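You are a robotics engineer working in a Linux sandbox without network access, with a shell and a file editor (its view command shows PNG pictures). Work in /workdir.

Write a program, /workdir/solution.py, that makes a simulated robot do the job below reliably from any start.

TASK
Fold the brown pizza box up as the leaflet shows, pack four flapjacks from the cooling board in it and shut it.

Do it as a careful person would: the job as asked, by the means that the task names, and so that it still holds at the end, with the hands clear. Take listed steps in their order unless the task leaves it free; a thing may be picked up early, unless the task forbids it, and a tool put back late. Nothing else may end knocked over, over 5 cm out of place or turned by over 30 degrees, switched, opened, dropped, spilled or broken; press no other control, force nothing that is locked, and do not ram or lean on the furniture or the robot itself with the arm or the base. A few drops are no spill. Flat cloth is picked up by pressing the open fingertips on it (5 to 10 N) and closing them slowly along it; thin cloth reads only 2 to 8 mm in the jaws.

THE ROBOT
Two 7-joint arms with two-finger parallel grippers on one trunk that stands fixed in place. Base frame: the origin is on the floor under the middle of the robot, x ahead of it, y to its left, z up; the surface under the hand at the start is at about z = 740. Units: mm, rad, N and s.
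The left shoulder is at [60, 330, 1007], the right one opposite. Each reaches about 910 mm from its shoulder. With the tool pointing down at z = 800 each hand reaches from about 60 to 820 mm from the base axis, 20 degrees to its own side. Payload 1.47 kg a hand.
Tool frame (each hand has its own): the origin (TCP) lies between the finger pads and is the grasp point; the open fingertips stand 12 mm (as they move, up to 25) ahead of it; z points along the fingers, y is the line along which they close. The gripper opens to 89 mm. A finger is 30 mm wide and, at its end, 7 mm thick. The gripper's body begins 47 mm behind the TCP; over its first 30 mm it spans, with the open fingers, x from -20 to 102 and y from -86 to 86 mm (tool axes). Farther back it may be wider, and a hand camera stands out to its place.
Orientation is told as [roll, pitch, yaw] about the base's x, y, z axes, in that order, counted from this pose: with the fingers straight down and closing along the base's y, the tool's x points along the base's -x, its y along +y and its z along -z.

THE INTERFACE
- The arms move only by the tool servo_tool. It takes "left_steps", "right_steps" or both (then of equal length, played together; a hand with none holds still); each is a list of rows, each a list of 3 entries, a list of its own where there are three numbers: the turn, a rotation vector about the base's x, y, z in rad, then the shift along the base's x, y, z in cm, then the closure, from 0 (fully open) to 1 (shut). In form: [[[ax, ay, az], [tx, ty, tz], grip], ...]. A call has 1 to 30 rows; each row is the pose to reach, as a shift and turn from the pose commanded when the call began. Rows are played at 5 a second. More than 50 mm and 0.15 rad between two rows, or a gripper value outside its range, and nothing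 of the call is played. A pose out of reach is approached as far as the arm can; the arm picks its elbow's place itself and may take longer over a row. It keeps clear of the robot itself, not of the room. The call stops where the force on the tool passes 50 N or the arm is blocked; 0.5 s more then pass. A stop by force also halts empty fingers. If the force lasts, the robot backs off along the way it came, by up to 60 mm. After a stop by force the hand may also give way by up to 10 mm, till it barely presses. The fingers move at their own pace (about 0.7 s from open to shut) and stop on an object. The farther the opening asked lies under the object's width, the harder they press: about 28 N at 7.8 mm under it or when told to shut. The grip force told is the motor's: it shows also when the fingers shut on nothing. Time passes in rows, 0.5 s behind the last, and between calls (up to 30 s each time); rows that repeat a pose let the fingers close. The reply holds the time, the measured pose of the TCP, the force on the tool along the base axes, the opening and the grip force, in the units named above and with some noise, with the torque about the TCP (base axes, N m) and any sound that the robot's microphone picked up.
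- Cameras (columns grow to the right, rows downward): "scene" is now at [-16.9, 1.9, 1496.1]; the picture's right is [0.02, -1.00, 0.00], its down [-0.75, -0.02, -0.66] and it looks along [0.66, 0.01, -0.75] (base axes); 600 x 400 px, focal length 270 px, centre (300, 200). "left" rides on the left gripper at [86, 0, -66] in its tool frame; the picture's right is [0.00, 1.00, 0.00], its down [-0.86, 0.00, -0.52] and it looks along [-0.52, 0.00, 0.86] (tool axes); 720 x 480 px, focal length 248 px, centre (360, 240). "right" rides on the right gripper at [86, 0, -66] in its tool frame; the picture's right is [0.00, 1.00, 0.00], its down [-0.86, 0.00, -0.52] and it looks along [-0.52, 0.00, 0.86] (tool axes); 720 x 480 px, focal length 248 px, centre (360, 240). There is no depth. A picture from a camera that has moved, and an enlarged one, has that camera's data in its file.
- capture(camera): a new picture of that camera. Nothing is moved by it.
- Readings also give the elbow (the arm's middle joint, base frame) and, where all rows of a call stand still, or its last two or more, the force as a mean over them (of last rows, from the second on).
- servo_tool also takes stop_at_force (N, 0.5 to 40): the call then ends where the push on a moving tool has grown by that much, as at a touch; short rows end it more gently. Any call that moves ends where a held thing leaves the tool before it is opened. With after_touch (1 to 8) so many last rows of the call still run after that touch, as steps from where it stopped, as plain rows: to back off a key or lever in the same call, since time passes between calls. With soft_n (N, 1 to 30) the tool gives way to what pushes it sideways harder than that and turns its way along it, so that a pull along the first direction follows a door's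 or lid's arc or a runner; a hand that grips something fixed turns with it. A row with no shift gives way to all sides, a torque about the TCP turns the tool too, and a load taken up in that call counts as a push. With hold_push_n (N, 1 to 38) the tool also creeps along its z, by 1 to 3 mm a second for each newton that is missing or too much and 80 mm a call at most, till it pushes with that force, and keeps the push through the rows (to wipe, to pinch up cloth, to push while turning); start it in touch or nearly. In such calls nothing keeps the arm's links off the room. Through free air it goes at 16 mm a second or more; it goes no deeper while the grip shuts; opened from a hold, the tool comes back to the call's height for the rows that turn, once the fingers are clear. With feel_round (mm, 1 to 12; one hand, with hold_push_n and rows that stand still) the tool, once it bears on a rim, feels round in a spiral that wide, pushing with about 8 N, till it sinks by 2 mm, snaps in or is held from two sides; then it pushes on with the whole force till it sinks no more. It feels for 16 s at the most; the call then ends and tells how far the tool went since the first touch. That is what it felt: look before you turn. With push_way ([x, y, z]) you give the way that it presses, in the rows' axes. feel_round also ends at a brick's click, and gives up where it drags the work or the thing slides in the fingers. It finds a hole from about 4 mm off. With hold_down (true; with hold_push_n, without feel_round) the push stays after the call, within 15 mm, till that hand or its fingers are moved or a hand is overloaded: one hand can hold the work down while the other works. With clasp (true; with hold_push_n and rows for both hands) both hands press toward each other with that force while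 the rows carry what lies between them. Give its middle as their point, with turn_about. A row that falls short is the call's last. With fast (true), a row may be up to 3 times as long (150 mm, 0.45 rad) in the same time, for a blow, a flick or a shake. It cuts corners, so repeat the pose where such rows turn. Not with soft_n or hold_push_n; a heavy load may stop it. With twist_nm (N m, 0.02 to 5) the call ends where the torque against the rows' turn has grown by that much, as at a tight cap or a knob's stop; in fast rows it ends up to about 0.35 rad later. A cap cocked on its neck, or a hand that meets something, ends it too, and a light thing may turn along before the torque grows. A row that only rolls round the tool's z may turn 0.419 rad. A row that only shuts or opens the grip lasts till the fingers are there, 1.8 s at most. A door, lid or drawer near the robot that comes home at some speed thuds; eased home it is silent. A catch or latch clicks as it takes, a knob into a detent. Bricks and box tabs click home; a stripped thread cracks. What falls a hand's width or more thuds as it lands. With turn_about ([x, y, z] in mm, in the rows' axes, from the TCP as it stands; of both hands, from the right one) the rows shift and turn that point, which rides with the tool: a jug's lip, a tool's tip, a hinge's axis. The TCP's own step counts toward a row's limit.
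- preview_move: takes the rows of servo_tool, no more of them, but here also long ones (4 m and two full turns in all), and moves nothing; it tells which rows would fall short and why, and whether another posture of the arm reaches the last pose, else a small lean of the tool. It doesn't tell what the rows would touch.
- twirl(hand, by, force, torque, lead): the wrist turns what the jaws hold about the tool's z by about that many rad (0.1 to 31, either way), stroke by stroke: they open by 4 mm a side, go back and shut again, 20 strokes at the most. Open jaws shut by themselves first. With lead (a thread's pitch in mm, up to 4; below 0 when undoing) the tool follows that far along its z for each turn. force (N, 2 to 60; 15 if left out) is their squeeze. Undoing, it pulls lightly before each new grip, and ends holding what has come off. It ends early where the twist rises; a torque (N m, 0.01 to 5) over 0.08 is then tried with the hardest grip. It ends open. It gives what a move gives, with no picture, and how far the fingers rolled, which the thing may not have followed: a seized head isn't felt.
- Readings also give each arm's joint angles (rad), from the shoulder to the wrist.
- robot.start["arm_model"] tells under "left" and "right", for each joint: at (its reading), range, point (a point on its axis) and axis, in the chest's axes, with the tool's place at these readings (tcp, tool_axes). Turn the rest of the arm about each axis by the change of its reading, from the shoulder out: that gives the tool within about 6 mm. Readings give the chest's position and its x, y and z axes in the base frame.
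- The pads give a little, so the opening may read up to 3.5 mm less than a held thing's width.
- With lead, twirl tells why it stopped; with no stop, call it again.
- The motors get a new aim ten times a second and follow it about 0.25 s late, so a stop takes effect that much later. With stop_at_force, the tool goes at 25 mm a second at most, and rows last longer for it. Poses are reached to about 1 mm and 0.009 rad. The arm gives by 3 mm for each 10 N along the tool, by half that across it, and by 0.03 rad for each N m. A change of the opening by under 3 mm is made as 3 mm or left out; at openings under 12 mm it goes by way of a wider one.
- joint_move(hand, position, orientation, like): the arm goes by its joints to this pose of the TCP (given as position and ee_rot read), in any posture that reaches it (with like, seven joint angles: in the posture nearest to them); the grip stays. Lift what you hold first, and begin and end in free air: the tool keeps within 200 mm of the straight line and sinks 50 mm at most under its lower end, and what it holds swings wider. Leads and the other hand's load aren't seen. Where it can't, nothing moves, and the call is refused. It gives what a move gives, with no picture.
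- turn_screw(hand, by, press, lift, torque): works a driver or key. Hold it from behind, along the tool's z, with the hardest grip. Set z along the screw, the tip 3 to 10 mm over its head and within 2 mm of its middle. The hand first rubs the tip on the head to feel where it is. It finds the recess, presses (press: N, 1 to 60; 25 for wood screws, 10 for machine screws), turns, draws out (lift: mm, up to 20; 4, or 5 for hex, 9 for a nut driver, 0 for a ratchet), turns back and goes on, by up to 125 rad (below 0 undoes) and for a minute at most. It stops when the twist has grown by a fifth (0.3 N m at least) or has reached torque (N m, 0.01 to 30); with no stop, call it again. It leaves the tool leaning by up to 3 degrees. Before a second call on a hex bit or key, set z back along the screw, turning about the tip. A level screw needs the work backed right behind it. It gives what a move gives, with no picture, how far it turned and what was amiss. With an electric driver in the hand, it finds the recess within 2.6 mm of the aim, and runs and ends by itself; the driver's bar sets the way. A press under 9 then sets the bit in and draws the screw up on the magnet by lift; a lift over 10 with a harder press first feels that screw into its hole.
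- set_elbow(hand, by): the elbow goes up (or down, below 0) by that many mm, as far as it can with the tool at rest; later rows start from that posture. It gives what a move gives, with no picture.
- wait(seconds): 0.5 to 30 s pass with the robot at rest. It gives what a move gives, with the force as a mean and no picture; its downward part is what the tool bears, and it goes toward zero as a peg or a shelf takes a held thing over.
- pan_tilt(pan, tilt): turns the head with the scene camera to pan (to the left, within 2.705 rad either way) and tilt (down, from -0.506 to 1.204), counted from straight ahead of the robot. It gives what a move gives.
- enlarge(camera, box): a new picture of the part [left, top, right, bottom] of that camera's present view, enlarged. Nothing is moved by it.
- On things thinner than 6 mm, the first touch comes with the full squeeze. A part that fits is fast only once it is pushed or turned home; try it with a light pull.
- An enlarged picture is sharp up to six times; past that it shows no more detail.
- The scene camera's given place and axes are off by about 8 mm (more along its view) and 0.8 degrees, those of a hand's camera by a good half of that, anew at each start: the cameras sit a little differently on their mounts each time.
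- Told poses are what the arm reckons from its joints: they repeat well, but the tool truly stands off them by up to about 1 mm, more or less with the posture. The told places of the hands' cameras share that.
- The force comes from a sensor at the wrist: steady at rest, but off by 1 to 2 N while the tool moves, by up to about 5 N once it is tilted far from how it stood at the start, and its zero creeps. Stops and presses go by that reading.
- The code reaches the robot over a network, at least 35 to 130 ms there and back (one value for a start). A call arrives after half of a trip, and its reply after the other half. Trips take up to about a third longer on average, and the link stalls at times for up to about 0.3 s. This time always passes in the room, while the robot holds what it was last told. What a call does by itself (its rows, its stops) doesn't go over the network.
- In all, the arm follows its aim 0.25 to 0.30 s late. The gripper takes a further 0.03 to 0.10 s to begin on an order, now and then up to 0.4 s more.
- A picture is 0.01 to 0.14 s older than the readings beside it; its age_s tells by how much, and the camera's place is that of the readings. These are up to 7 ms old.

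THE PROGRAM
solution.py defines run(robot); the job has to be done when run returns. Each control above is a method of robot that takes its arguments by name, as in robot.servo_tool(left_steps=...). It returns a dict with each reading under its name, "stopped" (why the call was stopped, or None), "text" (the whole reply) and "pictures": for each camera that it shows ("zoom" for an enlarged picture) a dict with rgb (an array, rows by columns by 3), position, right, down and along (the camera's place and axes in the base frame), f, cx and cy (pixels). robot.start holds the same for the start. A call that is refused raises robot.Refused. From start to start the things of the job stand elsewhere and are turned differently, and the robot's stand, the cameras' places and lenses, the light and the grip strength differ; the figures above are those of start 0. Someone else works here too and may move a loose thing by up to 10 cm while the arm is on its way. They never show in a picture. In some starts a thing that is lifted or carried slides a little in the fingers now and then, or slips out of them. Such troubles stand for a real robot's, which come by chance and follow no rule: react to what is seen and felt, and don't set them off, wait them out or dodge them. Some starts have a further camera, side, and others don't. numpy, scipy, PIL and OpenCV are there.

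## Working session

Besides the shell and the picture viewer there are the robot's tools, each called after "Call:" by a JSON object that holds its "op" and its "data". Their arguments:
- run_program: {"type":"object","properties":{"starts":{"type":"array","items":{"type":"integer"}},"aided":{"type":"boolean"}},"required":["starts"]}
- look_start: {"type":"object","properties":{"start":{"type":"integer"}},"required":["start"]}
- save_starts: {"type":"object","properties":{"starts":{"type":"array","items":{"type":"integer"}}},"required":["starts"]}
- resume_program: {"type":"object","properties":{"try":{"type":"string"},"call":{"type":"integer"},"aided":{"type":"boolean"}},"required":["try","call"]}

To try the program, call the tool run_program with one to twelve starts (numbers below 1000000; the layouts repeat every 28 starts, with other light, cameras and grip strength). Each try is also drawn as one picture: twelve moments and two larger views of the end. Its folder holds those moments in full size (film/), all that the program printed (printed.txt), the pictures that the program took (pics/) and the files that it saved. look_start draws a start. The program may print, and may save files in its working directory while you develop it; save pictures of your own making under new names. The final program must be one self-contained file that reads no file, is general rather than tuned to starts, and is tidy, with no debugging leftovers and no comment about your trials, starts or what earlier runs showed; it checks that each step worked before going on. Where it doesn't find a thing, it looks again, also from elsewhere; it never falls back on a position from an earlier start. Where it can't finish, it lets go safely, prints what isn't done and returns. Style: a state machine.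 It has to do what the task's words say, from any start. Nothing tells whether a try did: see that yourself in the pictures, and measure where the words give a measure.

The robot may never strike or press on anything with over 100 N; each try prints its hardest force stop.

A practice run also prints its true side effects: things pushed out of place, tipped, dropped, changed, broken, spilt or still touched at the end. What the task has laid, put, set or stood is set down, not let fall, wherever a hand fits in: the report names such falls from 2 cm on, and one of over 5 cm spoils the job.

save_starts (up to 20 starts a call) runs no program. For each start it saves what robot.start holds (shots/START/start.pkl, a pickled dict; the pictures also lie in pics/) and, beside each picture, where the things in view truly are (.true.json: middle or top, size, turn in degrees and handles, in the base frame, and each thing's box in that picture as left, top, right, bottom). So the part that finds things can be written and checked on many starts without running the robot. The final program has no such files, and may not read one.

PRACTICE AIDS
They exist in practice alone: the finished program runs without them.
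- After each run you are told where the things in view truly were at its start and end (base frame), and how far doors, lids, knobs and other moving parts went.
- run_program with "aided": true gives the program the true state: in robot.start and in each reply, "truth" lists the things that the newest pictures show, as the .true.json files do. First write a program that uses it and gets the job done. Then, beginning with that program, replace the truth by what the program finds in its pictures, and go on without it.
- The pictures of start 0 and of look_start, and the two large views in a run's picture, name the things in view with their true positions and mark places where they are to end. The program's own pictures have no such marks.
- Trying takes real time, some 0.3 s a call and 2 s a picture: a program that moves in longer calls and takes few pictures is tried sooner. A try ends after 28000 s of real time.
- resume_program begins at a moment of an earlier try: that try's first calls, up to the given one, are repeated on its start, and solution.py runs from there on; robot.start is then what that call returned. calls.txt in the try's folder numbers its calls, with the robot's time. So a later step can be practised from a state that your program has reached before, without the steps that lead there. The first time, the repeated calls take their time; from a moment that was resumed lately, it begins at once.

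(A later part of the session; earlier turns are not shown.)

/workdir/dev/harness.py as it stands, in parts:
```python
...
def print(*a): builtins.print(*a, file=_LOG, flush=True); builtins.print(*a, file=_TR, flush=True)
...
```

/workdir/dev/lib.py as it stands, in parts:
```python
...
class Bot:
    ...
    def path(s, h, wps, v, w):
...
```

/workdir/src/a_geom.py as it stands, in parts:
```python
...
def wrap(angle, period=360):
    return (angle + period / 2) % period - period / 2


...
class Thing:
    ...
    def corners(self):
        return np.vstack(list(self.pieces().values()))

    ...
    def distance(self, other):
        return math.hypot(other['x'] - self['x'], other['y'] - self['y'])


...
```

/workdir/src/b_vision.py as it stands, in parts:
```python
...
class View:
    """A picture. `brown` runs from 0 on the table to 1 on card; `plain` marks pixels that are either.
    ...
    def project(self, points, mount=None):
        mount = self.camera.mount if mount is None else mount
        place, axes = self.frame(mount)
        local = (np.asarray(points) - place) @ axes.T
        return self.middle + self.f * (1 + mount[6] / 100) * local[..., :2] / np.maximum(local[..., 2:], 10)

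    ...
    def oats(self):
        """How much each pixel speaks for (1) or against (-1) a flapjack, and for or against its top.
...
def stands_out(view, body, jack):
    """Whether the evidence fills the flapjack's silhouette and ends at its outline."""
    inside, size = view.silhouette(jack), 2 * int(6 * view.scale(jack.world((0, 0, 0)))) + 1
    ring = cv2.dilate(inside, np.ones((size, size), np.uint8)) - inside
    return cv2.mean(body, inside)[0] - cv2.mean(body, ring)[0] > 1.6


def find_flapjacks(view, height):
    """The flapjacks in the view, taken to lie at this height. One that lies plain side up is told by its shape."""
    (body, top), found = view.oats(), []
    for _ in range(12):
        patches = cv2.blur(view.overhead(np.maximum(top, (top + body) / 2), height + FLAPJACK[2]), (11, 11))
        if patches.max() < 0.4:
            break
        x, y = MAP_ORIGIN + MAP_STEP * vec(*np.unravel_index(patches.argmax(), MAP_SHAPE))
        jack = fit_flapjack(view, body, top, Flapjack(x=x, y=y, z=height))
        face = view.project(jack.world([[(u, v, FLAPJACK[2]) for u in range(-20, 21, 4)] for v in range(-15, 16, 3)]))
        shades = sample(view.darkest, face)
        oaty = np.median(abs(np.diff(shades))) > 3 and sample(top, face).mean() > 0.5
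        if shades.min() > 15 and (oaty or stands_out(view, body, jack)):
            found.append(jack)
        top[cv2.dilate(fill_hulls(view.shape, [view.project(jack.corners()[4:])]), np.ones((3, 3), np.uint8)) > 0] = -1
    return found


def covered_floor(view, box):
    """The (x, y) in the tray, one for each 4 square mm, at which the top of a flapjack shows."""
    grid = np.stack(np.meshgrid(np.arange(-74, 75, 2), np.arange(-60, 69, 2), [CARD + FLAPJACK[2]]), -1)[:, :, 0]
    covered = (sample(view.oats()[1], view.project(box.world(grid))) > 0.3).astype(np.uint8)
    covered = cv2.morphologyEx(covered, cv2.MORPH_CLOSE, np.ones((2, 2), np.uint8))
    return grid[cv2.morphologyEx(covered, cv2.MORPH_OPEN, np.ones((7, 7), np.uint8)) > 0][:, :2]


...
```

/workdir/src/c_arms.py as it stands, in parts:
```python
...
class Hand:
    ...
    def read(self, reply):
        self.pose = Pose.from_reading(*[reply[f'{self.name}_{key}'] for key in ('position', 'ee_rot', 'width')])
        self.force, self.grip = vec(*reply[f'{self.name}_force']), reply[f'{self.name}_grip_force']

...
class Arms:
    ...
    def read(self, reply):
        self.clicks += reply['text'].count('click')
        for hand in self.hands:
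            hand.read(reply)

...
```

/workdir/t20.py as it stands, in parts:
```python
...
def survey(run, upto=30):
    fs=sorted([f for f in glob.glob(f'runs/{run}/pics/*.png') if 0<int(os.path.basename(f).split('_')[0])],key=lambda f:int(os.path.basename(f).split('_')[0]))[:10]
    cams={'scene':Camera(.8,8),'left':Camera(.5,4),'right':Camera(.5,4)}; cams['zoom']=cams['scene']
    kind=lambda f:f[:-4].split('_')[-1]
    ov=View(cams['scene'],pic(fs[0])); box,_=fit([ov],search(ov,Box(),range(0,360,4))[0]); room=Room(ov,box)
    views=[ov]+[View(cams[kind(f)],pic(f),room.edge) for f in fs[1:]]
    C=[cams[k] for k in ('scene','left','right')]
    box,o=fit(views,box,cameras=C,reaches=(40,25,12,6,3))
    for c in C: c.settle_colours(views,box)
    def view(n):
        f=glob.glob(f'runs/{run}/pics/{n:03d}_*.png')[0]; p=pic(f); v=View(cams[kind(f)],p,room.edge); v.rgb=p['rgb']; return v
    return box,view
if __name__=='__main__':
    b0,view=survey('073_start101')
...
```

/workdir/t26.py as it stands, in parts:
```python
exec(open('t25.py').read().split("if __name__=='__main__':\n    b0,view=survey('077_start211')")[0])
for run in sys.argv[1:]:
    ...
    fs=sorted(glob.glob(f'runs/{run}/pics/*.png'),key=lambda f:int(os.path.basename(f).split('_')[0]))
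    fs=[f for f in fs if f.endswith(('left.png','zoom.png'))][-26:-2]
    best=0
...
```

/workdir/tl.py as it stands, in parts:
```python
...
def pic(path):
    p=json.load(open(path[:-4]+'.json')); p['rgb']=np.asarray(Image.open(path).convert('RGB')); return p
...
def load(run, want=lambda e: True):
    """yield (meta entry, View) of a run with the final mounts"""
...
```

```bash
cd /workdir; d=$(ls -d runs/*_start211 | tail -1); cat $d/log.txt | cut -c1-260; grep "take\|grip_gently" $d/trace.txt | cut -c1-90 | head -30
```

```text
lifted tip [-175.9 -241.8   47.4] w 41.3 g 2.9 [([502.0, -59.0, 741.0], 180.0, 0), ([532.0, -90.0, 752.0], 90.0, 0), ([678.0, 182.0, 782.0], 115.0, 2), ([545.0, 105.0, 759.0], 119.0, 0), ([599.0, 164.0, 759.0], 126.0, 0)]
stacked tip [-107.1 -232.7  104.6] w 60.0 g 0.2 [([502.0, -59.0, 741.0], 180.0, 0), ([532.0, -90.0, 752.0], 90.0, 0), ([610.0, 173.0, 777.0], 115.0, 0), ([545.0, 105.0, 759.0], 119.0, 0), ([600.0, 164.0, 759.0], 126.0, 0)]
  cover 1.27 False true [(array([-30.,  31.,  12.]), -90, 0)]
  #15 jacks [(626, 177, 118), (545, 104, 119)] true [([610.0, 173.0, 777.0], 115.0, 0), ([545.0, 105.0, 759.0], 119.0, 0), ([600.0, 164.0, 759.0], 126.0, 0)]
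  #17 jacks [(545, 98, 118), (608, 163, 24)] true [([610.0, 173.0, 777.0], 115.0, 0), ([545.0, 105.0, 759.0], 119.0, 0), ([600.0, 164.0, 759.0], 126.0, 0)]
  #19 jacks [(610, 175, 137), (546, 106, 119)] true [([610.0, 173.0, 777.0], 115.0, 0), ([545.0, 105.0, 759.0], 119.0, 0), ([600.0, 164.0, 759.0], 126.0, 0)]
  #22 jacks [(607, 168, 24), (545, 104, 118)] true [([610.0, 173.0, 777.0], 115.0, 0), ([545.0, 105.0, 759.0], 119.0, 0), ([600.0, 164.0, 759.0], 126.0, 0)]
  #25 jacks [(607, 170, 119), (546, 106, 119)] true [([610.0, 173.0, 777.0], 115.0, 0), ([545.0, 105.0, 759.0], 119.0, 0), ([600.0, 164.0, 759.0], 126.0, 0)]
  #28 jacks [(608, 168, 24), (543, 103, 120)] true [([610.0, 173.0, 777.0], 115.0, 0), ([545.0, 105.0, 759.0], 119.0, 0), ([600.0, 164.0, 759.0], 126.0, 0)]
  #31 jacks [(607, 170, 118), (546, 105, 117)] true [([610.0, 173.0, 777.0], 115.0, 0), ([545.0, 105.0, 759.0], 119.0, 0), ([600.0, 164.0, 759.0], 126.0, 0)]
  #34 jacks [(607, 168, 24), (544, 103, 119)] true [([610.0, 173.0, 777.0], 115.0, 0), ([545.0, 105.0, 759.0], 119.0, 0), ([600.0, 164.0, 759.0], 126.0, 0)]
  #37 jacks [(606, 171, 122), (546, 104, 117), (387, -30, 36)] true [([610.0, 173.0, 777.0], 115.0, 0), ([545.0, 105.0, 759.0], 119.0, 0), ([600.0, 164.0, 759.0], 126.0, 0)]
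  #40 jacks [(607, 168, 26), (544, 103, 122)] true [([610.0, 173.0, 777.0], 115.0, 0), ([545.0, 105.0, 759.0], 119.0, 0), ([600.0, 164.0, 759.0], 126.0, 0)]
  #43 jacks [(606, 171, 120), (546, 105, 119)] true [([610.0, 173.0, 777.0], 115.0, 0), ([545.0, 105.0, 759.0], 119.0, 0), ([600.0, 164.0, 759.0], 126.0, 0)]
  #46 jacks [(608, 168, 24), (543, 102, 121)] true [([610.0, 173.0, 777.0], 115.0, 0), ([545.0, 105.0, 759.0], 119.0, 0), ([600.0, 164.0, 759.0], 126.0, 0)]
  #49 jacks [(605, 171, 122), (546, 105, 118)] true [([610.0, 173.0, 777.0], 115.0, 0), ([545.0, 105.0, 759.0], 119.0, 0), ([600.0, 164.0, 759.0], 126.0, 0)]
  #52 jacks [(544, 103, 120), (608, 168, 24)] true [([610.0, 173.0, 777.0], 115.0, 0), ([545.0, 105.0, 759.0], 119.0, 0), ([600.0, 164.0, 759.0], 126.0, 0)]
  #55 jacks [(606, 171, 122), (546, 105, 118)] true [([610.0, 173.0, 777.0], 115.0, 0), ([545.0, 105.0, 759.0], 119.0, 0), ([600.0, 164.0, 759.0], 126.0, 0)]
While packing the four flapjacks: the fingers do not get hold of a flapjack.
#68 t=708 recover:review (502 -58 179.6) err (0.3 0.6 -0.4) tilt 0 wtop 90/83 lid 14/8 iwall 90/96 nbear 90/94
  cover 1.15 False true [(array([-30.,  31.,  12.]), -90, 0)]
  #76 jacks [(625, 177, 118), (545, 104, 120)] true [([610.0, 173.0, 777.0], 115.0, 0), ([545.0, 105.0, 759.0], 119.0, 0), ([600.0, 164.0, 759.0], 126.0, 0)]
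  #78 jacks [(544, 99, 118), (608, 163, 28)] true [([610.0, 173.0, 777.0], 115.0, 0), ([545.0, 105.0, 759.0], 119.0, 0), ([600.0, 164.0, 759.0], 126.0, 0)]
  #80 jacks [(546, 106, 118), (616, 177, 120)] true [([610.0, 173.0, 777.0], 115.0, 0), ([545.0, 105.0, 759.0], 119.0, 0), ([600.0, 164.0, 759.0], 126.0, 0)]
  #83 jacks [(607, 168, 25), (545, 103, 120)] true [([610.0, 173.0, 777.0], 115.0, 0), ([545.0, 105.0, 759.0], 119.0, 0), ([600.0, 164.0, 759.0], 126.0, 0)]
  #86 jacks [(606, 171, 119), (546, 105, 119)] true [([610.0, 173.0, 777.0], 115.0, 0), ([545.0, 105.0, 759.0], 119.0, 0), ([600.0, 164.0, 759.0], 126.0, 0)]
  #89 jacks [(608, 168, 25), (543, 103, 118)] true [([610.0, 173.0, 777.0], 115.0, 0), ([545.0, 105.0, 759.0], 119.0, 0), ([600.0, 164.0, 759.0], 126.0, 0)]
  #92 jacks [(605, 171, 120), (546, 106, 118)] true [([610.0, 173.0, 777.0], 115.0, 0), ([545.0, 105.0, 759.0], 119.0, 0), ([600.0, 164.0, 759.0], 126.0, 0)]
  #95 jacks [(608, 168, 23), (544, 103, 119)] true [([610.0, 173.0, 777.0], 115.0, 0), ([545.0, 105.0, 759.0], 119.0, 0), ([600.0, 164.0, 759.0], 126.0, 0)]
  #98 jacks [(606, 169, 118), (546, 106, 118), (388, -27, 35)] true [([610.0, 173.0, 777.0], 115.0, 0), ([545.0, 105.0, 759.0], 119.0, 0), ([600.0, 164.0, 759.0], 126.0, 0)]
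  #101 jacks [(608, 168, 24), (544, 102, 118)] true [([610.0, 173.0, 777.0], 115.0, 0), ([545.0, 105.0, 759.0], 119.0, 0), ([600.0, 164.0, 759.0], 126.0, 0)]
  #104 jacks [(606, 171, 118), (545, 105, 117), (390, -28, 37)] true [([610.0, 173.0, 777.0], 115.0, 0), ([545.0, 105.0, 759.0], 119.0, 0), ([600.0, 164.0, 759.0], 126.0, 0)]
  #107 jacks [(608, 168, 24), (543, 103, 118)] true [([610.0, 173.0, 777.0], 115.0, 0), ([545.0, 105.0, 759.0], 119.0, 0), ([600.0, 164.0, 759.0], 126.0, 0)]
  #110 jacks [(605, 172, 118), (546, 106, 118), (394, -25, 38)] true [([610.0, 173.0, 777.0], 115.0, 0), ([545.0, 105.0, 759.0], 119.0, 0), ([600.0, 164.0, 759.0], 126.0, 0)]
  #113 jacks [(608, 168, 23), (544, 103, 119)] true [([610.0, 173.0, 777.0], 115.0, 0), ([545.0, 105.0, 759.0], 119.0, 0), ([600.0, 164.0, 759.0], 126.0, 0)]
  #116 jacks [(546, 106, 118), (606, 171, 121), (387, -30, 38)] true [([610.0, 173.0, 777.0], 115.0, 0), ([545.0, 105.0, 759.0], 119.0, 0), ([600.0, 164.0, 759.0], 126.0, 0)]
While packing the four flapjacks: the fingers do not get hold of a flapjack.
#129 t=814 recover:review (502 -58 179.6) err (0.0 0.7 -0.4) tilt 0 wtop 90/83 lid 11/8 iwall 90/96 nbear 90/94
  cover 1.14 False true [(array([-31.,  31.,  12.]), -90, 0)]
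  #150 jacks [(624, 177, 116), (545, 105, 120)] true [([610.0, 173.0, 777.0], 115.0, 0), ([545.0, 105.0, 759.0], 119.0, 0), ([600.0, 164.0, 759.0], 126.0, 0)]
  #152 jacks [(544, 102, 118), (608, 165, 25)] true [([610.0, 173.0, 777.0], 115.0, 0), ([545.0, 105.0, 759.0], 119.0, 0), ([600.0, 164.0, 759.0], 126.0, 0)]
  #154 jacks [(612, 178, 0), (546, 106, 120)] true [([610.0, 173.0, 777.0], 115.0, 0), ([545.0, 105.0, 759.0], 119.0, 0), ([600.0, 164.0, 759.0], 126.0, 0)]
  #157 jacks [(607, 168, 24), (545, 104, 120)] true [([610.0, 173.0, 777.0], 115.0, 0), ([545.0, 105.0, 759.0], 119.0, 0), ([600.0, 164.0, 759.0], 126.0, 0)]
  #160 jacks [(606, 170, 122), (546, 105, 120)] true [([610.0, 173.0, 777.0], 115.0, 0), ([545.0, 105.0, 759.0], 119.0, 0), ([600.0, 164.0, 759.0], 126.0, 0)]
  #163 jacks [(607, 168, 26), (543, 102, 122)] true [([610.0, 173.0, 777.0], 115.0, 0), ([545.0, 105.0, 759.0], 119.0, 0), ([600.0, 164.0, 759.0], 126.0, 0)]
  #166 jacks [(604, 171, 118), (546, 105, 120)] true [([610.0, 173.0, 777.0], 115.0, 0), ([545.0, 105.0, 759.0], 119.0, 0), ([600.0, 164.0, 759.0], 126.0, 0)]
  #169 jacks [(607, 168, 24), (543, 102, 122)] true [([610.0, 173.0, 777.0], 115.0, 0), ([545.0, 105.0, 759.0], 119.0, 0), ([600.0, 164.0, 759.0], 126.0, 0)]
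  #172 jacks [(606, 170, 118), (546, 105, 118)] true [([610.0, 173.0, 777.0], 115.0, 0), ([545.0, 105.0, 759.0], 119.0, 0), ([600.0, 164.0, 759.0], 126.0, 0)]
  #175 jacks [(608, 168, 22), (544, 103, 118)] true [([610.0, 173.0, 777.0], 115.0, 0), ([545.0, 105.0, 759.0], 119.0, 0), ([600.0, 164.0, 759.0], 126.0, 0)]
  #178 jacks [(605, 170, 121)] true [([610.0, 173.0, 777.0], 115.0, 0), ([545.0, 105.0, 759.0], 119.0, 0), ([600.0, 164.0, 759.0], 126.0, 0)]
  #181 jacks [(609, 168, 22), (542, 102, 121)] true [([610.0, 173.0, 777.0], 115.0, 0), ([545.0, 105.0, 759.0], 119.0, 0), ([600.0, 164.0, 759.0], 126.0, 0)]
  #184 jacks [(546, 106, 118), (606, 169, 120)] true [([610.0, 173.0, 777.0], 115.0, 0), ([545.0, 105.0, 759.0], 119.0, 0), ([600.0, 164.0, 759.0], 126.0, 0)]
  #187 jacks [(608, 168, 25), (543, 103, 119)] true [([610.0, 173.0, 777.0], 115.0, 0), ([545.0, 105.0, 759.0], 119.0, 0), ([600.0, 164.0, 759.0], 126.0, 0)]
  #190 jacks [(605, 170, 118), (546, 105, 118)] true [([610.0, 173.0, 777.0], 115.0, 0), ([545.0, 105.0, 759.0], 119.0, 0), ([600.0, 164.0, 759.0], 126.0, 0)]
While packing the four flapjacks: the fingers do not get hold of a flapjack.
#203 t=945 recover:review (534 -79 179.6) err (-0.9 1.0 -0.4) tilt 0 wtop 90/82 lid 12/8 iwall 90/97 nbear 90/94
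  cover 1.13 False true [(array([-31.,  31.,  12.]), -90, 0)]
  #224 jacks [(625, 177, 114), (545, 104, 118)] true [([610.0, 173.0, 777.0], 115.0, 0), ([545.0, 105.0, 759.0], 119.0, 0), ([600.0, 164.0, 759.0], 126.0, 0)]
  #226 jacks [(544, 101, 114), (609, 163, 25)] true [([610.0, 173.0, 777.0], 115.0, 0), ([545.0, 105.0, 759.0], 119.0, 0), ([600.0, 164.0, 759.0], 126.0, 0)]
  #228 jacks [(610, 171, 45), (546, 106, 120)] true [([610.0, 173.0, 777.0], 115.0, 0), ([545.0, 105.0, 759.0], 119.0, 0), ([600.0, 164.0, 759.0], 126.0, 0)]
  #231 jacks [(605, 167, 33), (545, 104, 120)] true [([610.0, 173.0, 777.0], 115.0, 0), ([545.0, 105.0, 759.0], 119.0, 0), ([600.0, 164.0, 759.0], 126.0, 0)]
  #234 jacks [(605, 170, 118), (546, 104, 119)] true [([610.0, 173.0, 777.0], 115.0, 0), ([545.0, 105.0, 759.0], 119.0, 0), ([600.0, 164.0, 759.0], 126.0, 0)]
  #237 jacks [(608, 168, 24), (544, 103, 118)] true [([610.0, 173.0, 777.0], 115.0, 0), ([545.0, 105.0, 759.0], 119.0, 0), ([600.0, 164.0, 759.0], 126.0, 0)]
  #240 jacks [(605, 172, 121), (546, 106, 118)] true [([610.0, 173.0, 777.0], 115.0, 0), ([545.0, 105.0, 759.0], 119.0, 0), ([600.0, 164.0, 759.0], 126.0, 0)]
  #243 jacks [(607, 167, 25), (544, 103, 121)] true [([610.0, 173.0, 777.0], 115.0, 0), ([545.0, 105.0, 759.0], 119.0, 0), ([600.0, 164.0, 759.0], 126.0, 0)]
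  #246 jacks [(606, 170, 120), (545, 105, 118)] true [([610.0, 173.0, 777.0], 115.0, 0), ([545.0, 105.0, 759.0], 119.0, 0), ([600.0, 164.0, 759.0], 126.0, 0)]
  #249 jacks [(606, 168, 25), (544, 103, 118)] true [([610.0, 173.0, 777.0], 115.0, 0), ([545.0, 105.0, 759.0], 119.0, 0), ([600.0, 164.0, 759.0], 126.0, 0)]
  #252 jacks [(606, 169, 119), (546, 105, 119)] true [([610.0, 173.0, 777.0], 115.0, 0), ([545.0, 105.0, 759.0], 119.0, 0), ([600.0, 164.0, 759.0], 126.0, 0)]
  #255 jacks [(607, 168, 24), (544, 103, 119)] true [([610.0, 173.0, 777.0], 115.0, 0), ([545.0, 105.0, 759.0], 119.0, 0), ([600.0, 164.0, 759.0], 126.0, 0)]
  #258 jacks [(606, 169, 119), (546, 105, 119)] true [([610.0, 173.0, 777.0], 115.0, 0), ([545.0, 105.0, 759.0], 119.0, 0), ([600.0, 164.0, 759.0], 126.0, 0)]
  #261 jacks [(544, 102, 119), (607, 167, 29)] true [([610.0, 173.0, 777.0], 115.0, 0), ([545.0, 105.0, 759.0], 119.0, 0), ([600.0, 164.0, 759.0], 126.0, 0)]
  #264 jacks [(606, 171, 120), (546, 105, 117)] true [([610.0, 173.0, 777.0], 115.0, 0), ([545.0, 105.0, 759.0], 119.0, 0), ([600.0, 164.0, 759.0], 126.0, 0)]
While packing the four flapjacks: the fingers do not get hold of a flapjack.
#277 t=1073 recover:review (504 -69 179.7) err (-0.9 1.0 -0.3) tilt 0 wtop 90/81 lid 14/7 iwall 90/98 nbear 90/94
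  cover 1.16 False true [(array([-31.,  32.,  12.]), -90, 0)]
  #285 jacks [(626, 177, 115), (544, 104, 118)] true [([610.0, 173.0, 777.0], 115.0, 0), ([545.0, 105.0, 759.0], 119.0, 0), ([600.0, 164.0, 759.0], 126.0, 0)]
  #287 jacks [(544, 100, 117), (608, 164, 31)] true [([610.0, 173.0, 777.0], 115.0, 0), ([545.0, 105.0, 759.0], 119.0, 0), ([600.0, 164.0, 759.0], 126.0, 0)]
  #289 jacks [(618, 178, 114), (547, 106, 118)] true [([610.0, 173.0, 777.0], 115.0, 0), ([545.0, 105.0, 759.0], 119.0, 0), ([600.0, 164.0, 759.0], 126.0, 0)]
  #292 jacks [(606, 167, 30), (545, 104, 120)] true [([610.0, 173.0, 777.0], 115.0, 0), ([545.0, 105.0, 759.0], 119.0, 0), ([600.0, 164.0, 759.0], 126.0, 0)]
  #295 jacks [(605, 170, 118), (546, 104, 119)] true [([610.0, 173.0, 777.0], 115.0, 0), ([545.0, 105.0, 759.0], 119.0, 0), ([600.0, 164.0, 759.0], 126.0, 0)]
  #298 jacks [(608, 168, 24), (544, 103, 120)] true [([610.0, 173.0, 777.0], 115.0, 0), ([545.0, 105.0, 759.0], 119.0, 0), ([600.0, 164.0, 759.0], 126.0, 0)]
  #301 jacks [(607, 169, 120), (545, 106, 118)] true [([610.0, 173.0, 777.0], 115.0, 0), ([545.0, 105.0, 759.0], 119.0, 0), ([600.0, 164.0, 759.0], 126.0, 0)]
  #304 jacks [(608, 168, 22), (544, 103, 119)] true [([610.0, 173.0, 777.0], 115.0, 0), ([545.0, 105.0, 759.0], 119.0, 0), ([600.0, 164.0, 759.0], 126.0, 0)]
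  #307 jacks [(605, 170, 120), (546, 106, 117)] true [([610.0, 173.0, 777.0], 115.0, 0), ([545.0, 105.0, 759.0], 119.0, 0), ([600.0, 164.0, 759.0], 126.0, 0)]
  #310 jacks [(608, 168, 23), (544, 103, 117)] true [([610.0, 173.0, 777.0], 115.0, 0), ([545.0, 105.0, 759.0], 119.0, 0), ([600.0, 164.0, 759.0], 126.0, 0)]
  #313 jacks [(605, 172, 117), (546, 106, 118)] true [([610.0, 173.0, 777.0], 115.0, 0), ([545.0, 105.0, 759.0], 119.0, 0), ([600.0, 164.0, 759.0], 126.0, 0)]
  #316 jacks [(607, 168, 26), (543, 103, 118)] true [([610.0, 173.0, 777.0], 115.0, 0), ([545.0, 105.0, 759.0], 119.0, 0), ([600.0, 164.0, 759.0], 126.0, 0)]
  #319 jacks [(605, 170, 116), (546, 105, 120)] true [([610.0, 173.0, 777.0], 115.0, 0), ([545.0, 105.0, 759.0], 119.0, 0), ([600.0, 164.0, 759.0], 126.0, 0)]
  #322 jacks [(608, 168, 23), (544, 103, 121)] true [([610.0, 173.0, 777.0], 115.0, 0), ([545.0, 105.0, 759.0], 119.0, 0), ([600.0, 164.0, 759.0], 126.0, 0)]
  #325 jacks [(604, 172, 120), (546, 105, 118)] true [([610.0, 173.0, 777.0], 115.0, 0), ([545.0, 105.0, 759.0], 119.0, 0), ([600.0, 164.0, 759.0], 126.0, 0)]
While packing the four flapjacks: the fingers do not get hold of a flapjack.
#338 t=1180 recover:review (504 -69 179.8) err (-0.8 1.0 -0.2) tilt 0 wtop 90/81 lid 14/7 iwall 90/98 nbear 90/94
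  cover 1.14 False true [(array([-31.,  31.,  12.]), -90, 0)]
  #346 jacks [(626, 177, 119), (545, 104, 118)] true [([610.0, 173.0, 777.0], 115.0, 0), ([545.0, 105.0, 759.0], 119.0, 0), ([600.0, 164.0, 759.0], 126.0, 0)]
  #348 jacks [(544, 102, 119), (608, 164, 24)] true [([610.0, 173.0, 777.0], 115.0, 0), ([545.0, 105.0, 759.0], 119.0, 0), ([600.0, 164.0, 759.0], 126.0, 0)]
  #350 jacks [(610, 171, 45), (546, 106, 118)] true [([610.0, 173.0, 777.0], 115.0, 0), ([545.0, 105.0, 759.0], 119.0, 0), ([600.0, 164.0, 759.0], 126.0, 0)]
  #353 jacks [(607, 168, 24), (545, 103, 121)] true [([610.0, 173.0, 777.0], 115.0, 0), ([545.0, 105.0, 759.0], 119.0, 0), ([600.0, 164.0, 759.0], 126.0, 0)]
  #356 jacks [(607, 169, 118), (546, 105, 120)] true [([610.0, 173.0, 777.0], 115.0, 0), ([545.0, 105.0, 759.0], 119.0, 0), ([600.0, 164.0, 759.0], 126.0, 0)]
  #359 jacks [(608, 168, 24), (544, 103, 118)] true [([610.0, 173.0, 777.0], 115.0, 0), ([545.0, 105.0, 759.0], 119.0, 0), ([600.0, 164.0, 759.0], 126.0, 0)]
  #362 jacks [(605, 171, 114), (546, 105, 118)] true [([610.0, 173.0, 777.0], 115.0, 0), ([545.0, 105.0, 759.0], 119.0, 0), ([600.0, 164.0, 759.0], 126.0, 0)]
  #365 jacks [(607, 168, 24)] true [([610.0, 173.0, 777.0], 115.0, 0), ([545.0, 105.0, 759.0], 119.0, 0), ([600.0, 164.0, 759.0], 126.0, 0)]
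  #368 jacks [(606, 170, 118), (546, 105, 118)] true [([610.0, 173.0, 777.0], 115.0, 0), ([545.0, 105.0, 759.0], 119.0, 0), ([600.0, 164.0, 759.0], 126.0, 0)]
  #371 jacks [(608, 168, 24), (544, 103, 119)] true [([610.0, 173.0, 777.0], 115.0, 0), ([545.0, 105.0, 759.0], 119.0, 0), ([600.0, 164.0, 759.0], 126.0, 0)]
  #374 jacks [(607, 168, 120), (546, 105, 118)] true [([610.0, 173.0, 777.0], 115.0, 0), ([545.0, 105.0, 759.0], 119.0, 0), ([600.0, 164.0, 759.0], 126.0, 0)]
  #377 jacks [(607, 168, 26), (542, 101, 120)] true [([610.0, 173.0, 777.0], 115.0, 0), ([545.0, 105.0, 759.0], 119.0, 0), ([600.0, 164.0, 759.0], 126.0, 0)]
  #380 jacks [(606, 171, 122), (546, 106, 117)] true [([610.0, 173.0, 777.0], 115.0, 0), ([545.0, 105.0, 759.0], 119.0, 0), ([600.0, 164.0, 759.0], 126.0, 0)]
  #383 jacks [(608, 168, 25), (544, 103, 119)] true [([610.0, 173.0, 777.0], 115.0, 0), ([545.0, 105.0, 759.0], 119.0, 0), ([600.0, 164.0, 759.0], 126.0, 0)]
  #386 jacks [(605, 171, 119), (546, 105, 118)] true [([610.0, 173.0, 777.0], 115.0, 0), ([545.0, 105.0, 759.0], 119.0, 0), ([600.0, 164.0, 759.0], 126.0, 0)]
While packing the four flapjacks: the fingers do not get hold of a flapjack.
#399 t=1290 recover:review (504 -70 179.6) err (-0.9 0.5 -0.4) tilt 0 wtop 90/81 lid 12/7 iwall 90/98 nbear 90/94
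  cover 1.15 False true [(array([-31.,  31.,  12.]), -90, 0)]
  #407 jacks [(626, 176, 115), (545, 104, 118)] true [([610.0, 173.0, 777.0], 115.0, 0), ([545.0, 105.0, 759.0], 119.0, 0), ([600.0, 164.0, 759.0], 126.0, 0)]
  #409 jacks [(544, 101, 117), (608, 163, 27)] true [([610.0, 173.0, 777.0], 115.0, 0), ([545.0, 105.0, 759.0], 119.0, 0), ([600.0, 164.0, 759.0], 126.0, 0)]
  #411 jacks [(617, 179, 110), (546, 106, 120)] true [([610.0, 173.0, 777.0], 115.0, 0), ([545.0, 105.0, 759.0], 119.0, 0), ([600.0, 164.0, 759.0], 126.0, 0)]
  #414 jacks [(605, 167, 32), (545, 104, 121)] true [([610.0, 173.0, 777.0], 115.0, 0), ([545.0, 105.0, 759.0], 119.0, 0), ([600.0, 164.0, 759.0], 126.0, 0)]
  #417 jacks [(605, 172, 118), (546, 105, 118)] true [([610.0, 173.0, 777.0], 115.0, 0), ([545.0, 105.0, 759.0], 119.0, 0), ([600.0, 164.0, 759.0], 126.0, 0)]
  #420 jacks [(607, 167, 24), (543, 103, 120)] true [([610.0, 173.0, 777.0], 115.0, 0), ([545.0, 105.0, 759.0], 119.0, 0), ([600.0, 164.0, 759.0], 126.0, 0)]
  #423 jacks [(606, 170, 118), (546, 106, 118)] true [([610.0, 173.0, 777.0], 115.0, 0), ([545.0, 105.0, 759.0], 119.0, 0), ([600.0, 164.0, 759.0], 126.0, 0)]
  #426 jacks [(607, 168, 26), (544, 102, 119)] true [([610.0, 173.0, 777.0], 115.0, 0), ([545.0, 105.0, 759.0], 119.0, 0), ([600.0, 164.0, 759.0], 126.0, 0)]
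  #429 jacks [(606, 170, 120), (546, 106, 118)] true [([610.0, 173.0, 777.0], 115.0, 0), ([545.0, 105.0, 759.0], 119.0, 0), ([600.0, 164.0, 759.0], 126.0, 0)]
  #432 jacks [(608, 168, 24), (544, 103, 118)] true [([610.0, 173.0, 777.0], 115.0, 0), ([545.0, 105.0, 759.0], 119.0, 0), ([600.0, 164.0, 759.0], 126.0, 0)]
  #435 jacks [(606, 170, 120), (546, 106, 119)] true [([610.0, 173.0, 777.0], 115.0, 0), ([545.0, 105.0, 759.0], 119.0, 0), ([600.0, 164.0, 759.0], 126.0, 0)]
  #438 jacks [(608, 168, 23), (544, 103, 120)] true [([610.0, 173.0, 777.0], 115.0, 0), ([545.0, 105.0, 759.0], 119.0, 0), ([600.0, 164.0, 759.0], 126.0, 0)]
  #441 jacks [(606, 170, 119), (546, 106, 117)] true [([610.0, 173.0, 777.0], 115.0, 0), ([545.0, 105.0, 759.0], 119.0, 0), ([600.0, 164.0, 759.0], 126.0, 0)]
  #444 jacks [(606, 167, 29), (544, 103, 118)] true [([610.0, 173.0, 777.0], 115.0, 0), ([545.0, 105.0, 759.0], 119.0, 0), ([600.0, 164.0, 759.0], 126.0, 0)]
  #447 jacks [(606, 171, 119), (546, 105, 119)] true [([610.0, 173.0, 777.0], 115.0, 0), ([545.0, 105.0, 759.0], 119.0, 0), ([600.0, 164.0, 759.0], 126.0, 0)]
While packing the four flapjacks: the fingers do not get hold of a flapjack.
#460 t=1398 recover:review (504 -69 179.7) err (-0.8 0.9 -0.3) tilt 0 wtop 90/81 lid 14/7 iwall 90/98 nbear 90/94
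  cover 1.16 False true [(array([-31.,  32.,  12.]), -90, 0)]
  #468 jacks [(624, 176, 117), (545, 104, 118)] true [([610.0, 173.0, 777.0], 115.0, 0), ([545.0, 105.0, 759.0], 119.0, 0), ([600.0, 164.0, 759.0], 126.0, 0)]
  #470 jacks [(544, 101, 117), (609, 163, 26)] true [([610.0, 173.0, 777.0], 115.0, 0), ([545.0, 105.0, 759.0], 119.0, 0), ([600.0, 164.0, 759.0], 126.0, 0)]
  #472 jacks [(610, 169, 45), (546, 106, 118)] true [([610.0, 173.0, 777.0], 115.0, 0), ([545.0, 105.0, 759.0], 119.0, 0), ([600.0, 164.0, 759.0], 126.0, 0)]
  #475 jacks [(606, 168, 24), (545, 103, 120)] true [([610.0, 173.0, 777.0], 115.0, 0), ([545.0, 105.0, 759.0], 119.0, 0), ([600.0, 164.0, 759.0], 126.0, 0)]
  #478 jacks [(605, 170, 120), (545, 106, 118)] true [([610.0, 173.0, 777.0], 115.0, 0), ([545.0, 105.0, 759.0], 119.0, 0), ([600.0, 164.0, 759.0], 126.0, 0)]
  #481 jacks [(608, 168, 24), (544, 103, 118)] true [([610.0, 173.0, 777.0], 115.0, 0), ([545.0, 105.0, 759.0], 119.0, 0), ([600.0, 164.0, 759.0], 126.0, 0)]
  #484 jacks [(605, 171, 118), (546, 105, 121)] true [([610.0, 173.0, 777.0], 115.0, 0), ([545.0, 105.0, 759.0], 119.0, 0), ([600.0, 164.0, 759.0], 126.0, 0)]
  #487 jacks [(608, 168, 24), (543, 102, 118)] true [([610.0, 173.0, 777.0], 115.0, 0), ([545.0, 105.0, 759.0], 119.0, 0), ([600.0, 164.0, 759.0], 126.0, 0)]
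  #490 jacks [(605, 173, 115), (546, 105, 118)] true [([610.0, 173.0, 777.0], 115.0, 0), ([545.0, 105.0, 759.0], 119.0, 0), ([600.0, 164.0, 759.0], 126.0, 0)]
  #493 jacks [(608, 168, 23)] true [([610.0, 173.0, 777.0], 115.0, 0), ([545.0, 105.0, 759.0], 119.0, 0), ([600.0, 164.0, 759.0], 126.0, 0)]
  #496 jacks [(606, 170, 121), (546, 105, 118)] true [([610.0, 173.0, 777.0], 115.0, 0), ([545.0, 105.0, 759.0], 119.0, 0), ([600.0, 164.0, 759.0], 126.0, 0)]
  #499 jacks [(607, 168, 24), (544, 103, 120)] true [([610.0, 173.0, 777.0], 115.0, 0), ([545.0, 105.0, 759.0], 119.0, 0), ([600.0, 164.0, 759.0], 126.0, 0)]
  #502 jacks [(606, 170, 121), (546, 106, 118)] true [([610.0, 173.0, 777.0], 115.0, 0), ([545.0, 105.0, 759.0], 119.0, 0), ([600.0, 164.0, 759.0], 126.0, 0)]
  #505 jacks [(607, 168, 24), (544, 102, 121)] true [([610.0, 173.0, 777.0], 115.0, 0), ([545.0, 105.0, 759.0], 119.0, 0), ([600.0, 164.0, 759.0], 126.0, 0)]
  #508 jacks [(605, 170, 114), (546, 105, 118)] true [([610.0, 173.0, 777.0], 115.0, 0), ([545.0, 105.0, 759.0], 119.0, 0), ([600.0, 164.0, 759.0], 126.0, 0)]
While packing the four flapjacks: the fingers do not get hold of a flapjack.
#521 t=1507 recover:review (504 -69 179.7) err (-0.8 1.0 -0.3) tilt 0 wtop 90/81 lid 14/7 iwall 90/98 nbear 90/94
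  cover 1.23 False true [(array([-30.,  31.,  12.]), -90, 0)]
  #529 jacks [(626, 176, 115), (545, 104, 120)] true [([610.0, 173.0, 777.0], 115.0, 0), ([545.0, 105.0, 759.0], 119.0, 0), ([600.0, 164.0, 759.0], 126.0, 0)]
  #531 jacks [(544, 101, 114), (608, 164, 29)] true [([610.0, 173.0, 777.0], 115.0, 0), ([545.0, 105.0, 759.0], 119.0, 0), ([600.0, 164.0, 759.0], 126.0, 0)]
  #533 jacks [(617, 180, 110), (546, 106, 120)] true [([610.0, 173.0, 777.0], 115.0, 0), ([545.0, 105.0, 759.0], 119.0, 0), ([600.0, 164.0, 759.0], 126.0, 0)]
  #536 jacks [(606, 168, 25), (545, 104, 121)] true [([610.0, 173.0, 777.0], 115.0, 0), ([545.0, 105.0, 759.0], 119.0, 0), ([600.0, 164.0, 759.0], 126.0, 0)]
  #539 jacks [(546, 105, 119), (606, 170, 120)] true [([610.0, 173.0, 777.0], 115.0, 0), ([545.0, 105.0, 759.0], 119.0, 0), ([600.0, 164.0, 759.0], 126.0, 0)]
  #542 jacks [(607, 168, 25), (544, 103, 116)] true [([610.0, 173.0, 777.0], 115.0, 0), ([545.0, 105.0, 759.0], 119.0, 0), ([600.0, 164.0, 759.0], 126.0, 0)]
  #545 jacks [(607, 170, 123), (546, 105, 118)] true [([610.0, 173.0, 777.0], 115.0, 0), ([545.0, 105.0, 759.0], 119.0, 0), ([600.0, 164.0, 759.0], 126.0, 0)]
  #548 jacks [(609, 168, 25), (544, 102, 120)] true [([610.0, 173.0, 777.0], 115.0, 0), ([545.0, 105.0, 759.0], 119.0, 0), ([600.0, 164.0, 759.0], 126.0, 0)]
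  #551 jacks [(606, 170, 119), (546, 105, 118)] true [([610.0, 173.0, 777.0], 115.0, 0), ([545.0, 105.0, 759.0], 119.0, 0), ([600.0, 164.0, 759.0], 126.0, 0)]
  #554 jacks [(608, 168, 26), (543, 103, 120)] true [([610.0, 173.0, 777.0], 115.0, 0), ([545.0, 105.0, 759.0], 119.0, 0), ([600.0, 164.0, 759.0], 126.0, 0)]
  #557 jacks [(604, 170, 116), (546, 105, 119)] true [([610.0, 173.0, 777.0], 115.0, 0), ([545.0, 105.0, 759.0], 119.0, 0), ([600.0, 164.0, 759.0], 126.0, 0)]
  #560 jacks [(609, 168, 23)] true [([610.0, 173.0, 777.0], 115.0, 0), ([545.0, 105.0, 759.0], 119.0, 0), ([600.0, 164.0, 759.0], 126.0, 0)]
  #563 jacks [(605, 170, 119), (546, 106, 118)] true [([610.0, 173.0, 777.0], 115.0, 0), ([545.0, 105.0, 759.0], 119.0, 0), ([600.0, 164.0, 759.0], 126.0, 0)]
  #566 jacks [(608, 168, 24), (543, 103, 121)] true [([610.0, 173.0, 777.0], 115.0, 0), ([545.0, 105.0, 759.0], 119.0, 0), ([600.0, 164.0, 759.0], 126.0, 0)]
  #569 jacks [(606, 170, 121), (546, 105, 118)] true [([610.0, 173.0, 777.0], 115.0, 0), ([545.0, 105.0, 759.0], 119.0, 0), ([600.0, 164.0, 759.0], 126.0, 0)]
While packing the four flapjacks: the fingers do not get hold of a flapjack.
#582 t=1617 recover:review (504 -69 179.8) err (-1.0 0.9 -0.2) tilt 0 wtop 90/81 lid 14/7 iwall 90/98 nbear 90/94
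  cover 1.17 False true [(array([-31.,  31.,  12.]), 90, 0)]
  #603 jacks [(626, 178, 120), (546, 105, 118)] true [([610.0, 173.0, 777.0], 115.0, 0), ([545.0, 105.0, 759.0], 119.0, 0), ([600.0, 164.0, 759.0], 126.0, 0)]
  #605 jacks [(609, 162, 27), (544, 100, 120)] true [([610.0, 173.0, 777.0], 115.0, 0), ([545.0, 105.0, 759.0], 119.0, 0), ([600.0, 164.0, 759.0], 126.0, 0)]
  #607 jacks [(607, 171, 130), (546, 106, 118)] true [([610.0, 173.0, 777.0], 115.0, 0), ([545.0, 105.0, 759.0], 119.0, 0), ([600.0, 164.0, 759.0], 126.0, 0)]
  #610 jacks [(607, 168, 26), (545, 103, 120)] true [([610.0, 173.0, 777.0], 115.0, 0), ([545.0, 105.0, 759.0], 119.0, 0), ([600.0, 164.0, 759.0], 126.0, 0)]
  #613 jacks [(606, 169, 120), (546, 105, 118)] true [([610.0, 173.0, 777.0], 115.0, 0), ([545.0, 105.0, 759.0], 119.0, 0), ([600.0, 164.0, 759.0], 126.0, 0)]
  #616 jacks [(607, 168, 24), (544, 103, 120)] true [([610.0, 173.0, 777.0], 115.0, 0), ([545.0, 105.0, 759.0], 119.0, 0), ([600.0, 164.0, 759.0], 126.0, 0)]
  #619 jacks [(606, 171, 118), (546, 106, 120)] true [([610.0, 173.0, 777.0], 115.0, 0), ([545.0, 105.0, 759.0], 119.0, 0), ([600.0, 164.0, 759.0], 126.0, 0)]
  #622 jacks [(609, 168, 24), (543, 102, 120)] true [([610.0, 173.0, 777.0], 115.0, 0), ([545.0, 105.0, 759.0], 119.0, 0), ([600.0, 164.0, 759.0], 126.0, 0)]
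  #625 jacks [(605, 169, 114), (546, 105, 118)] true [([610.0, 173.0, 777.0], 115.0, 0), ([545.0, 105.0, 759.0], 119.0, 0), ([600.0, 164.0, 759.0], 126.0, 0)]
  #628 jacks [(608, 168, 26)] true [([610.0, 173.0, 777.0], 115.0, 0), ([545.0, 105.0, 759.0], 119.0, 0), ([600.0, 164.0, 759.0], 126.0, 0)]
  #631 jacks [(605, 170, 120), (546, 105, 117)] true [([610.0, 173.0, 777.0], 115.0, 0), ([545.0, 105.0, 759.0], 119.0, 0), ([600.0, 164.0, 759.0], 126.0, 0)]
  #634 jacks [(608, 168, 23), (544, 102, 119)] true [([610.0, 173.0, 777.0], 115.0, 0), ([545.0, 105.0, 759.0], 119.0, 0), ([600.0, 164.0, 759.0], 126.0, 0)]
  #637 jacks [(605, 171, 121), (545, 106, 118)] true [([610.0, 173.0, 777.0], 115.0, 0), ([545.0, 105.0, 759.0], 119.0, 0), ([600.0, 164.0, 759.0], 126.0, 0)]
  #640 jacks [(607, 167, 25), (544, 103, 119)] true [([610.0, 173.0, 777.0], 115.0, 0), ([545.0, 105.0, 759.0], 119.0, 0), ([600.0, 164.0, 759.0], 126.0, 0)]
  #643 jacks [(605, 170, 120), (545, 105, 118)] true [([610.0, 173.0, 777.0], 115.0, 0), ([545.0, 105.0, 759.0], 119.0, 0), ([600.0, 164.0, 759.0], 126.0, 0)]
While packing the four flapjacks: the fingers do not get hold of a flapjack.
Not done: packing the four flapjacks; shutting the box
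#649 t=1735 end (534 -70 180.0) err (-0.5 -0.2 0.0) tilt 0 lid 11/7 nbear 90/94
packed 1
  9 t=608 pack/park/take_posture L  [-107.1 -232.5  104.6] w60.0 g0 F [-0.1  0.2  0. ] R  
  13 t=615 find_loose/park/take_posture L  [ 136.7 -528.2  297.4] w88.8 g0 F [-0.3 -0.2  0
  58 t=690 clear_hands/park/take_posture L  [-103.2 -227.6  139.6] w58.1 g0 F [-0.2  0.2 -
  60 t=694 clear_hands/park/take_posture L  [ 136.8 -527.8  297.8] w88.8 g0 F [-0.2  0.4  
  70 t=713 pack/park/take_posture L  [ 135.8 -527.4  298. ] w88.8 g0 F [-0.   0.3 -0.1] R 
  74 t=721 find_loose/park/take_posture L  [ 136.5 -527.7  297.5] w88.8 g0 F [-0.1 -0.   0
  119 t=797 clear_hands/park/take_posture L  [-104.2 -227.7  140.4] w58.1 g0 F [-0.   0.1 
  121 t=801 clear_hands/park/take_posture L  [ 136.7 -527.6  297.9] w88.8 g0 F [-0.2  0.1 
  137 t=829 drag/park/take_posture L  [ -0.2 -73.2  29.5] w9.6 g26 F [-0.1  0.3  0. ] R  [
  144 t=840 pack/park/take_posture L  [ -0.5 -71.8  90.5] w35.5 g0 F [-0.   0.1 -0.1] R  [
  148 t=848 find_loose/park/take_posture L  [ 169.2 -547.6  297.8] w88.8 g0 F [-0.1 -0.1  
  193 t=924 clear_hands/park/take_posture L  [ -70.8 -248.5  139.7] w58.1 g0 F [-0.1 -0.1 
  195 t=930 clear_hands/park/take_posture L  [ 168.8 -547.6  297.4] w88.8 g0 F [ 0.1 -0.1 
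  211 t=961 drag/park/take_posture L  [ -0.2 -73.1  29.8] w9.6 g26 F [ 0.1  0.1 -0.1] R  [
  218 t=972 pack/park/take_posture L  [ -0.3 -71.3  89.8] w35.5 g0 F [-0.1 -0.2 -0.1] R  [
  222 t=980 find_loose/park/take_posture L  [ 138.6 -538.6  297. ] w88.8 g0 F [ 0.   0.  -
  267 t=1056 clear_hands/park/take_posture L  [-100.7 -237.3  139.8] w57.6 g0 F [ 0.1 -0.3
  269 t=1060 clear_hands/park/take_posture L  [ 137.9 -538.3  298. ] w88.8 g0 F [ 0.3 -0.2
  279 t=1077 pack/park/take_posture L  [ 137.2 -538.4  297.6] w88.8 g0 F [ 0.4 -0.3 -0.2] 
  283 t=1086 find_loose/park/take_posture L  [ 138.4 -538.   297.9] w88.8 g0 F [ 0.  -0.4 
  328 t=1161 clear_hands/park/take_posture L  [-101.5 -238.5  140.1] w57.6 g0 F [ 0.4 -0.2
  330 t=1166 clear_hands/park/take_posture L  [ 138.4 -538.5  297.6] w88.8 g0 F [ 0.2 -0.2
  340 t=1185 pack/park/take_posture L  [ 136.1 -538.   297.5] w88.8 g0 F [ 0.3 -0.1  0. ] 
  344 t=1194 find_loose/park/take_posture L  [ 137.9 -539.2  297.5] w88.8 g0 F [ 0.3 -0.2 
  389 t=1271 clear_hands/park/take_posture L  [-102.1 -237.8  139.7] w57.6 g0 F [ 0.4 -0.4
  391 t=1275 clear_hands/park/take_posture L  [ 138.1 -538.2  297.3] w88.8 g0 F [ 0.3 -0.6
  401 t=1294 pack/park/take_posture L  [ 137.5 -538.   298.1] w88.8 g0 F [ 0.4 -0.4  0.3] 
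  405 t=1304 find_loose/park/take_posture L  [ 138.5 -538.8  298.2] w88.8 g0 F [ 0.3 -0.4 
  450 t=1381 clear_hands/park/take_posture L  [ -99.8 -237.8  139.8] w57.6 g0 F [ 0.4 -0.2
  452 t=1385 clear_hands/park/take_posture L  [ 138.3 -538.4  297.7] w88.8 g0 F [ 0.3 -0.3
```

```bash
cd /workdir; cat > t27.py <<'P'
exec(open('t20.py').read().split("if __name__")[0].replace("return box,view","return cams,room"))
cams,room=survey('077_start211'); print(room.edge)
m=json.load(open('runs/080_start211/meta.json'))
files=sorted([f for f in glob.glob('runs/080_start211/pics/*.png')],key=lambda f:int(os.path.basename(f).split('_')[0]))[-len(m):]
ims=[]
for e,f in zip(m,files):
    if e['n'] in (37,34,104):
        p=pic(f); v=View(cams['left'],p,room.edge); body,top=v.oats(); im=p['rgb'].copy()
        for j in find_flapjacks(v,10):
            print(e['n'],round(j['x']),round(j['y']),stands_out(v,body,j))
            cv2.polylines(im,[v.project(j.corners()[4:]).astype(np.int32)],True,(255,0,0))
        ims.append(im)
Image.fromarray(np.hstack(ims[:2])).save('/tmp/m7.png')
P
python3 t27.py
```

```text
316.5
34 530 -74 False
34 607 168 False
34 544 103 False
37 538 -79 False
37 606 171 False
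37 546 104 False
37 387 -30 False
104 538 -79 False
104 606 171 False
104 545 105 False
104 390 -28 False
```

View /tmp/m7.png

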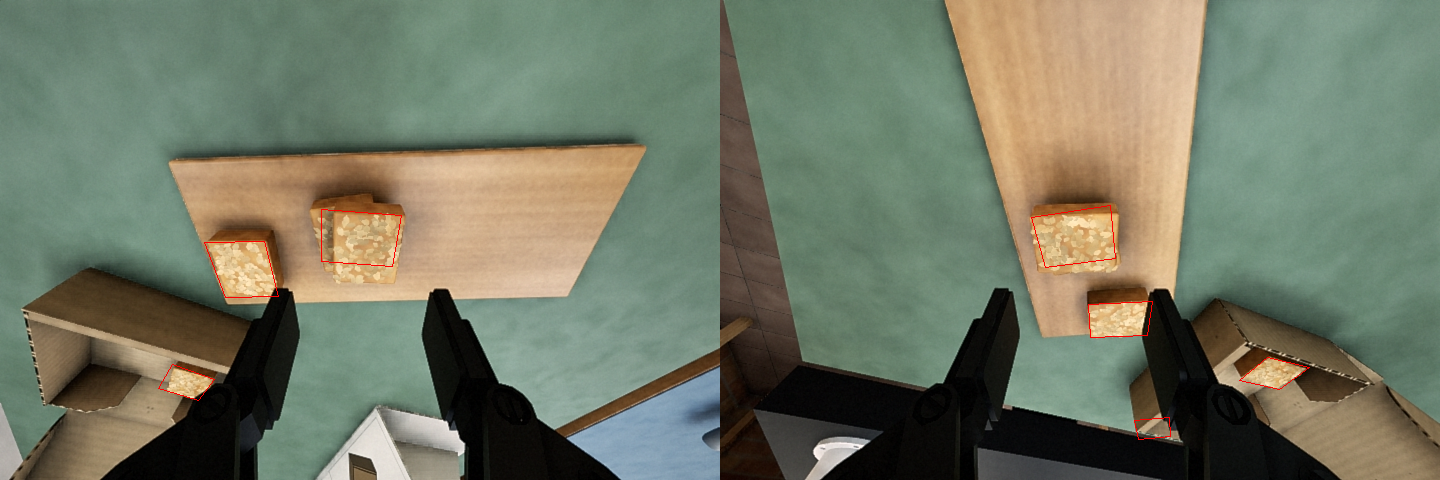

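```bash
cd /workdir; cat > t28.py <<'P'
exec(open('t20.py').read().split("if __name__")[0])
s=open('src_bak8/b_vision.py').read(); exec(s[s.index('def find_flapjacks'):s.index('def covered_floor')].replace('def find_flapjacks','def old_find'))
for run in sys.argv[1:]:
    b0,view=survey(run)
    fs=sorted(glob.glob(f'runs/{run}/pics/*.png'),key=lambda f:int(os.path.basename(f).split('_')[0]))
    fs=[f for f in fs if f.endswith(('left.png','zoom.png'))][-24:-3]
    D=[];extra=[];lost=[]
    for f in fs:
        n=int(os.path.basename(f).split('_')[0]); v=view(n)
        A,B=[[j for j in g(v,10) if j['y']>20 or abs(j['x']-530)>125] for g in (old_find,find_flapjacks)]
        for a in A:
            b=min(B,key=a.distance,default=None)
            if b is None or a.distance(b)>15: lost.append((n,round(a['x']),round(a['y'])))
            else: D.append((a.distance(b),abs(wrap(a['yaw']-b['yaw'],180))))
        extra+=[(n,round(b['x']),round(b['y'])) for b in B if all(a.distance(b)>15 for a in A)]
    D=np.array(D); print(run,len(D),'med',np.median(D,0),'n>3mm/6deg',((D[:,0]>3)|(D[:,1]>6)).sum(),'lost',lost,'extra',extra,flush=True)
P
R=($(ls runs | grep -E '^(075|077)_')); (OMP_NUM_THREADS=1 timeout 570 python3 t28.py ${R[@]:0:12} > /tmp/a.txt 2>&1 &) ; OMP_NUM_THREADS=1 timeout 570 python3 t28.py ${R[@]:12} > /tmp/b.txt 2>&1; sleep 5; cat /tmp/a.txt /tmp/b.txt | cut -c1-250
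```

```text
075_start196 22 med [0. 0.] n>3mm/6deg 0 lost [] extra []
075_start197 30 med [0. 0.] n>3mm/6deg 0 lost [] extra []
075_start198 21 med [0. 0.] n>3mm/6deg 0 lost [] extra []
075_start199 21 med [0. 0.] n>3mm/6deg 0 lost [] extra []
077_start208 16 med [0. 0.] n>3mm/6deg 0 lost [] extra []
077_start209 22 med [0. 0.] n>3mm/6deg 0 lost [] extra []
077_start210 15 med [0. 0.] n>3mm/6deg 0 lost [] extra []
numpy/_core/fromnumeric.py:3860: RuntimeWarning: Mean of empty slice.
  return _methods._mean(a, axis=axis, dtype=dtype,
numpy/_core/_methods.py:144: RuntimeWarning: invalid value encountered in scalar divide
  ret = ret.dtype.type(ret / rcount)
Traceback (most recent call last):
  File "/workdir/t28.py", line 16, in <module>
    D=np.array(D); print(run,len(D),'med',np.median(D,0),'n>3mm/6deg',((D[:,0]>3)|(D[:,1]>6)).sum(),'lost',lost,'extra',extra,flush=True)
                                                                        ~^^^^^
IndexError: too many indices for array: array is 1-dimensional, but 2 were indexed
```

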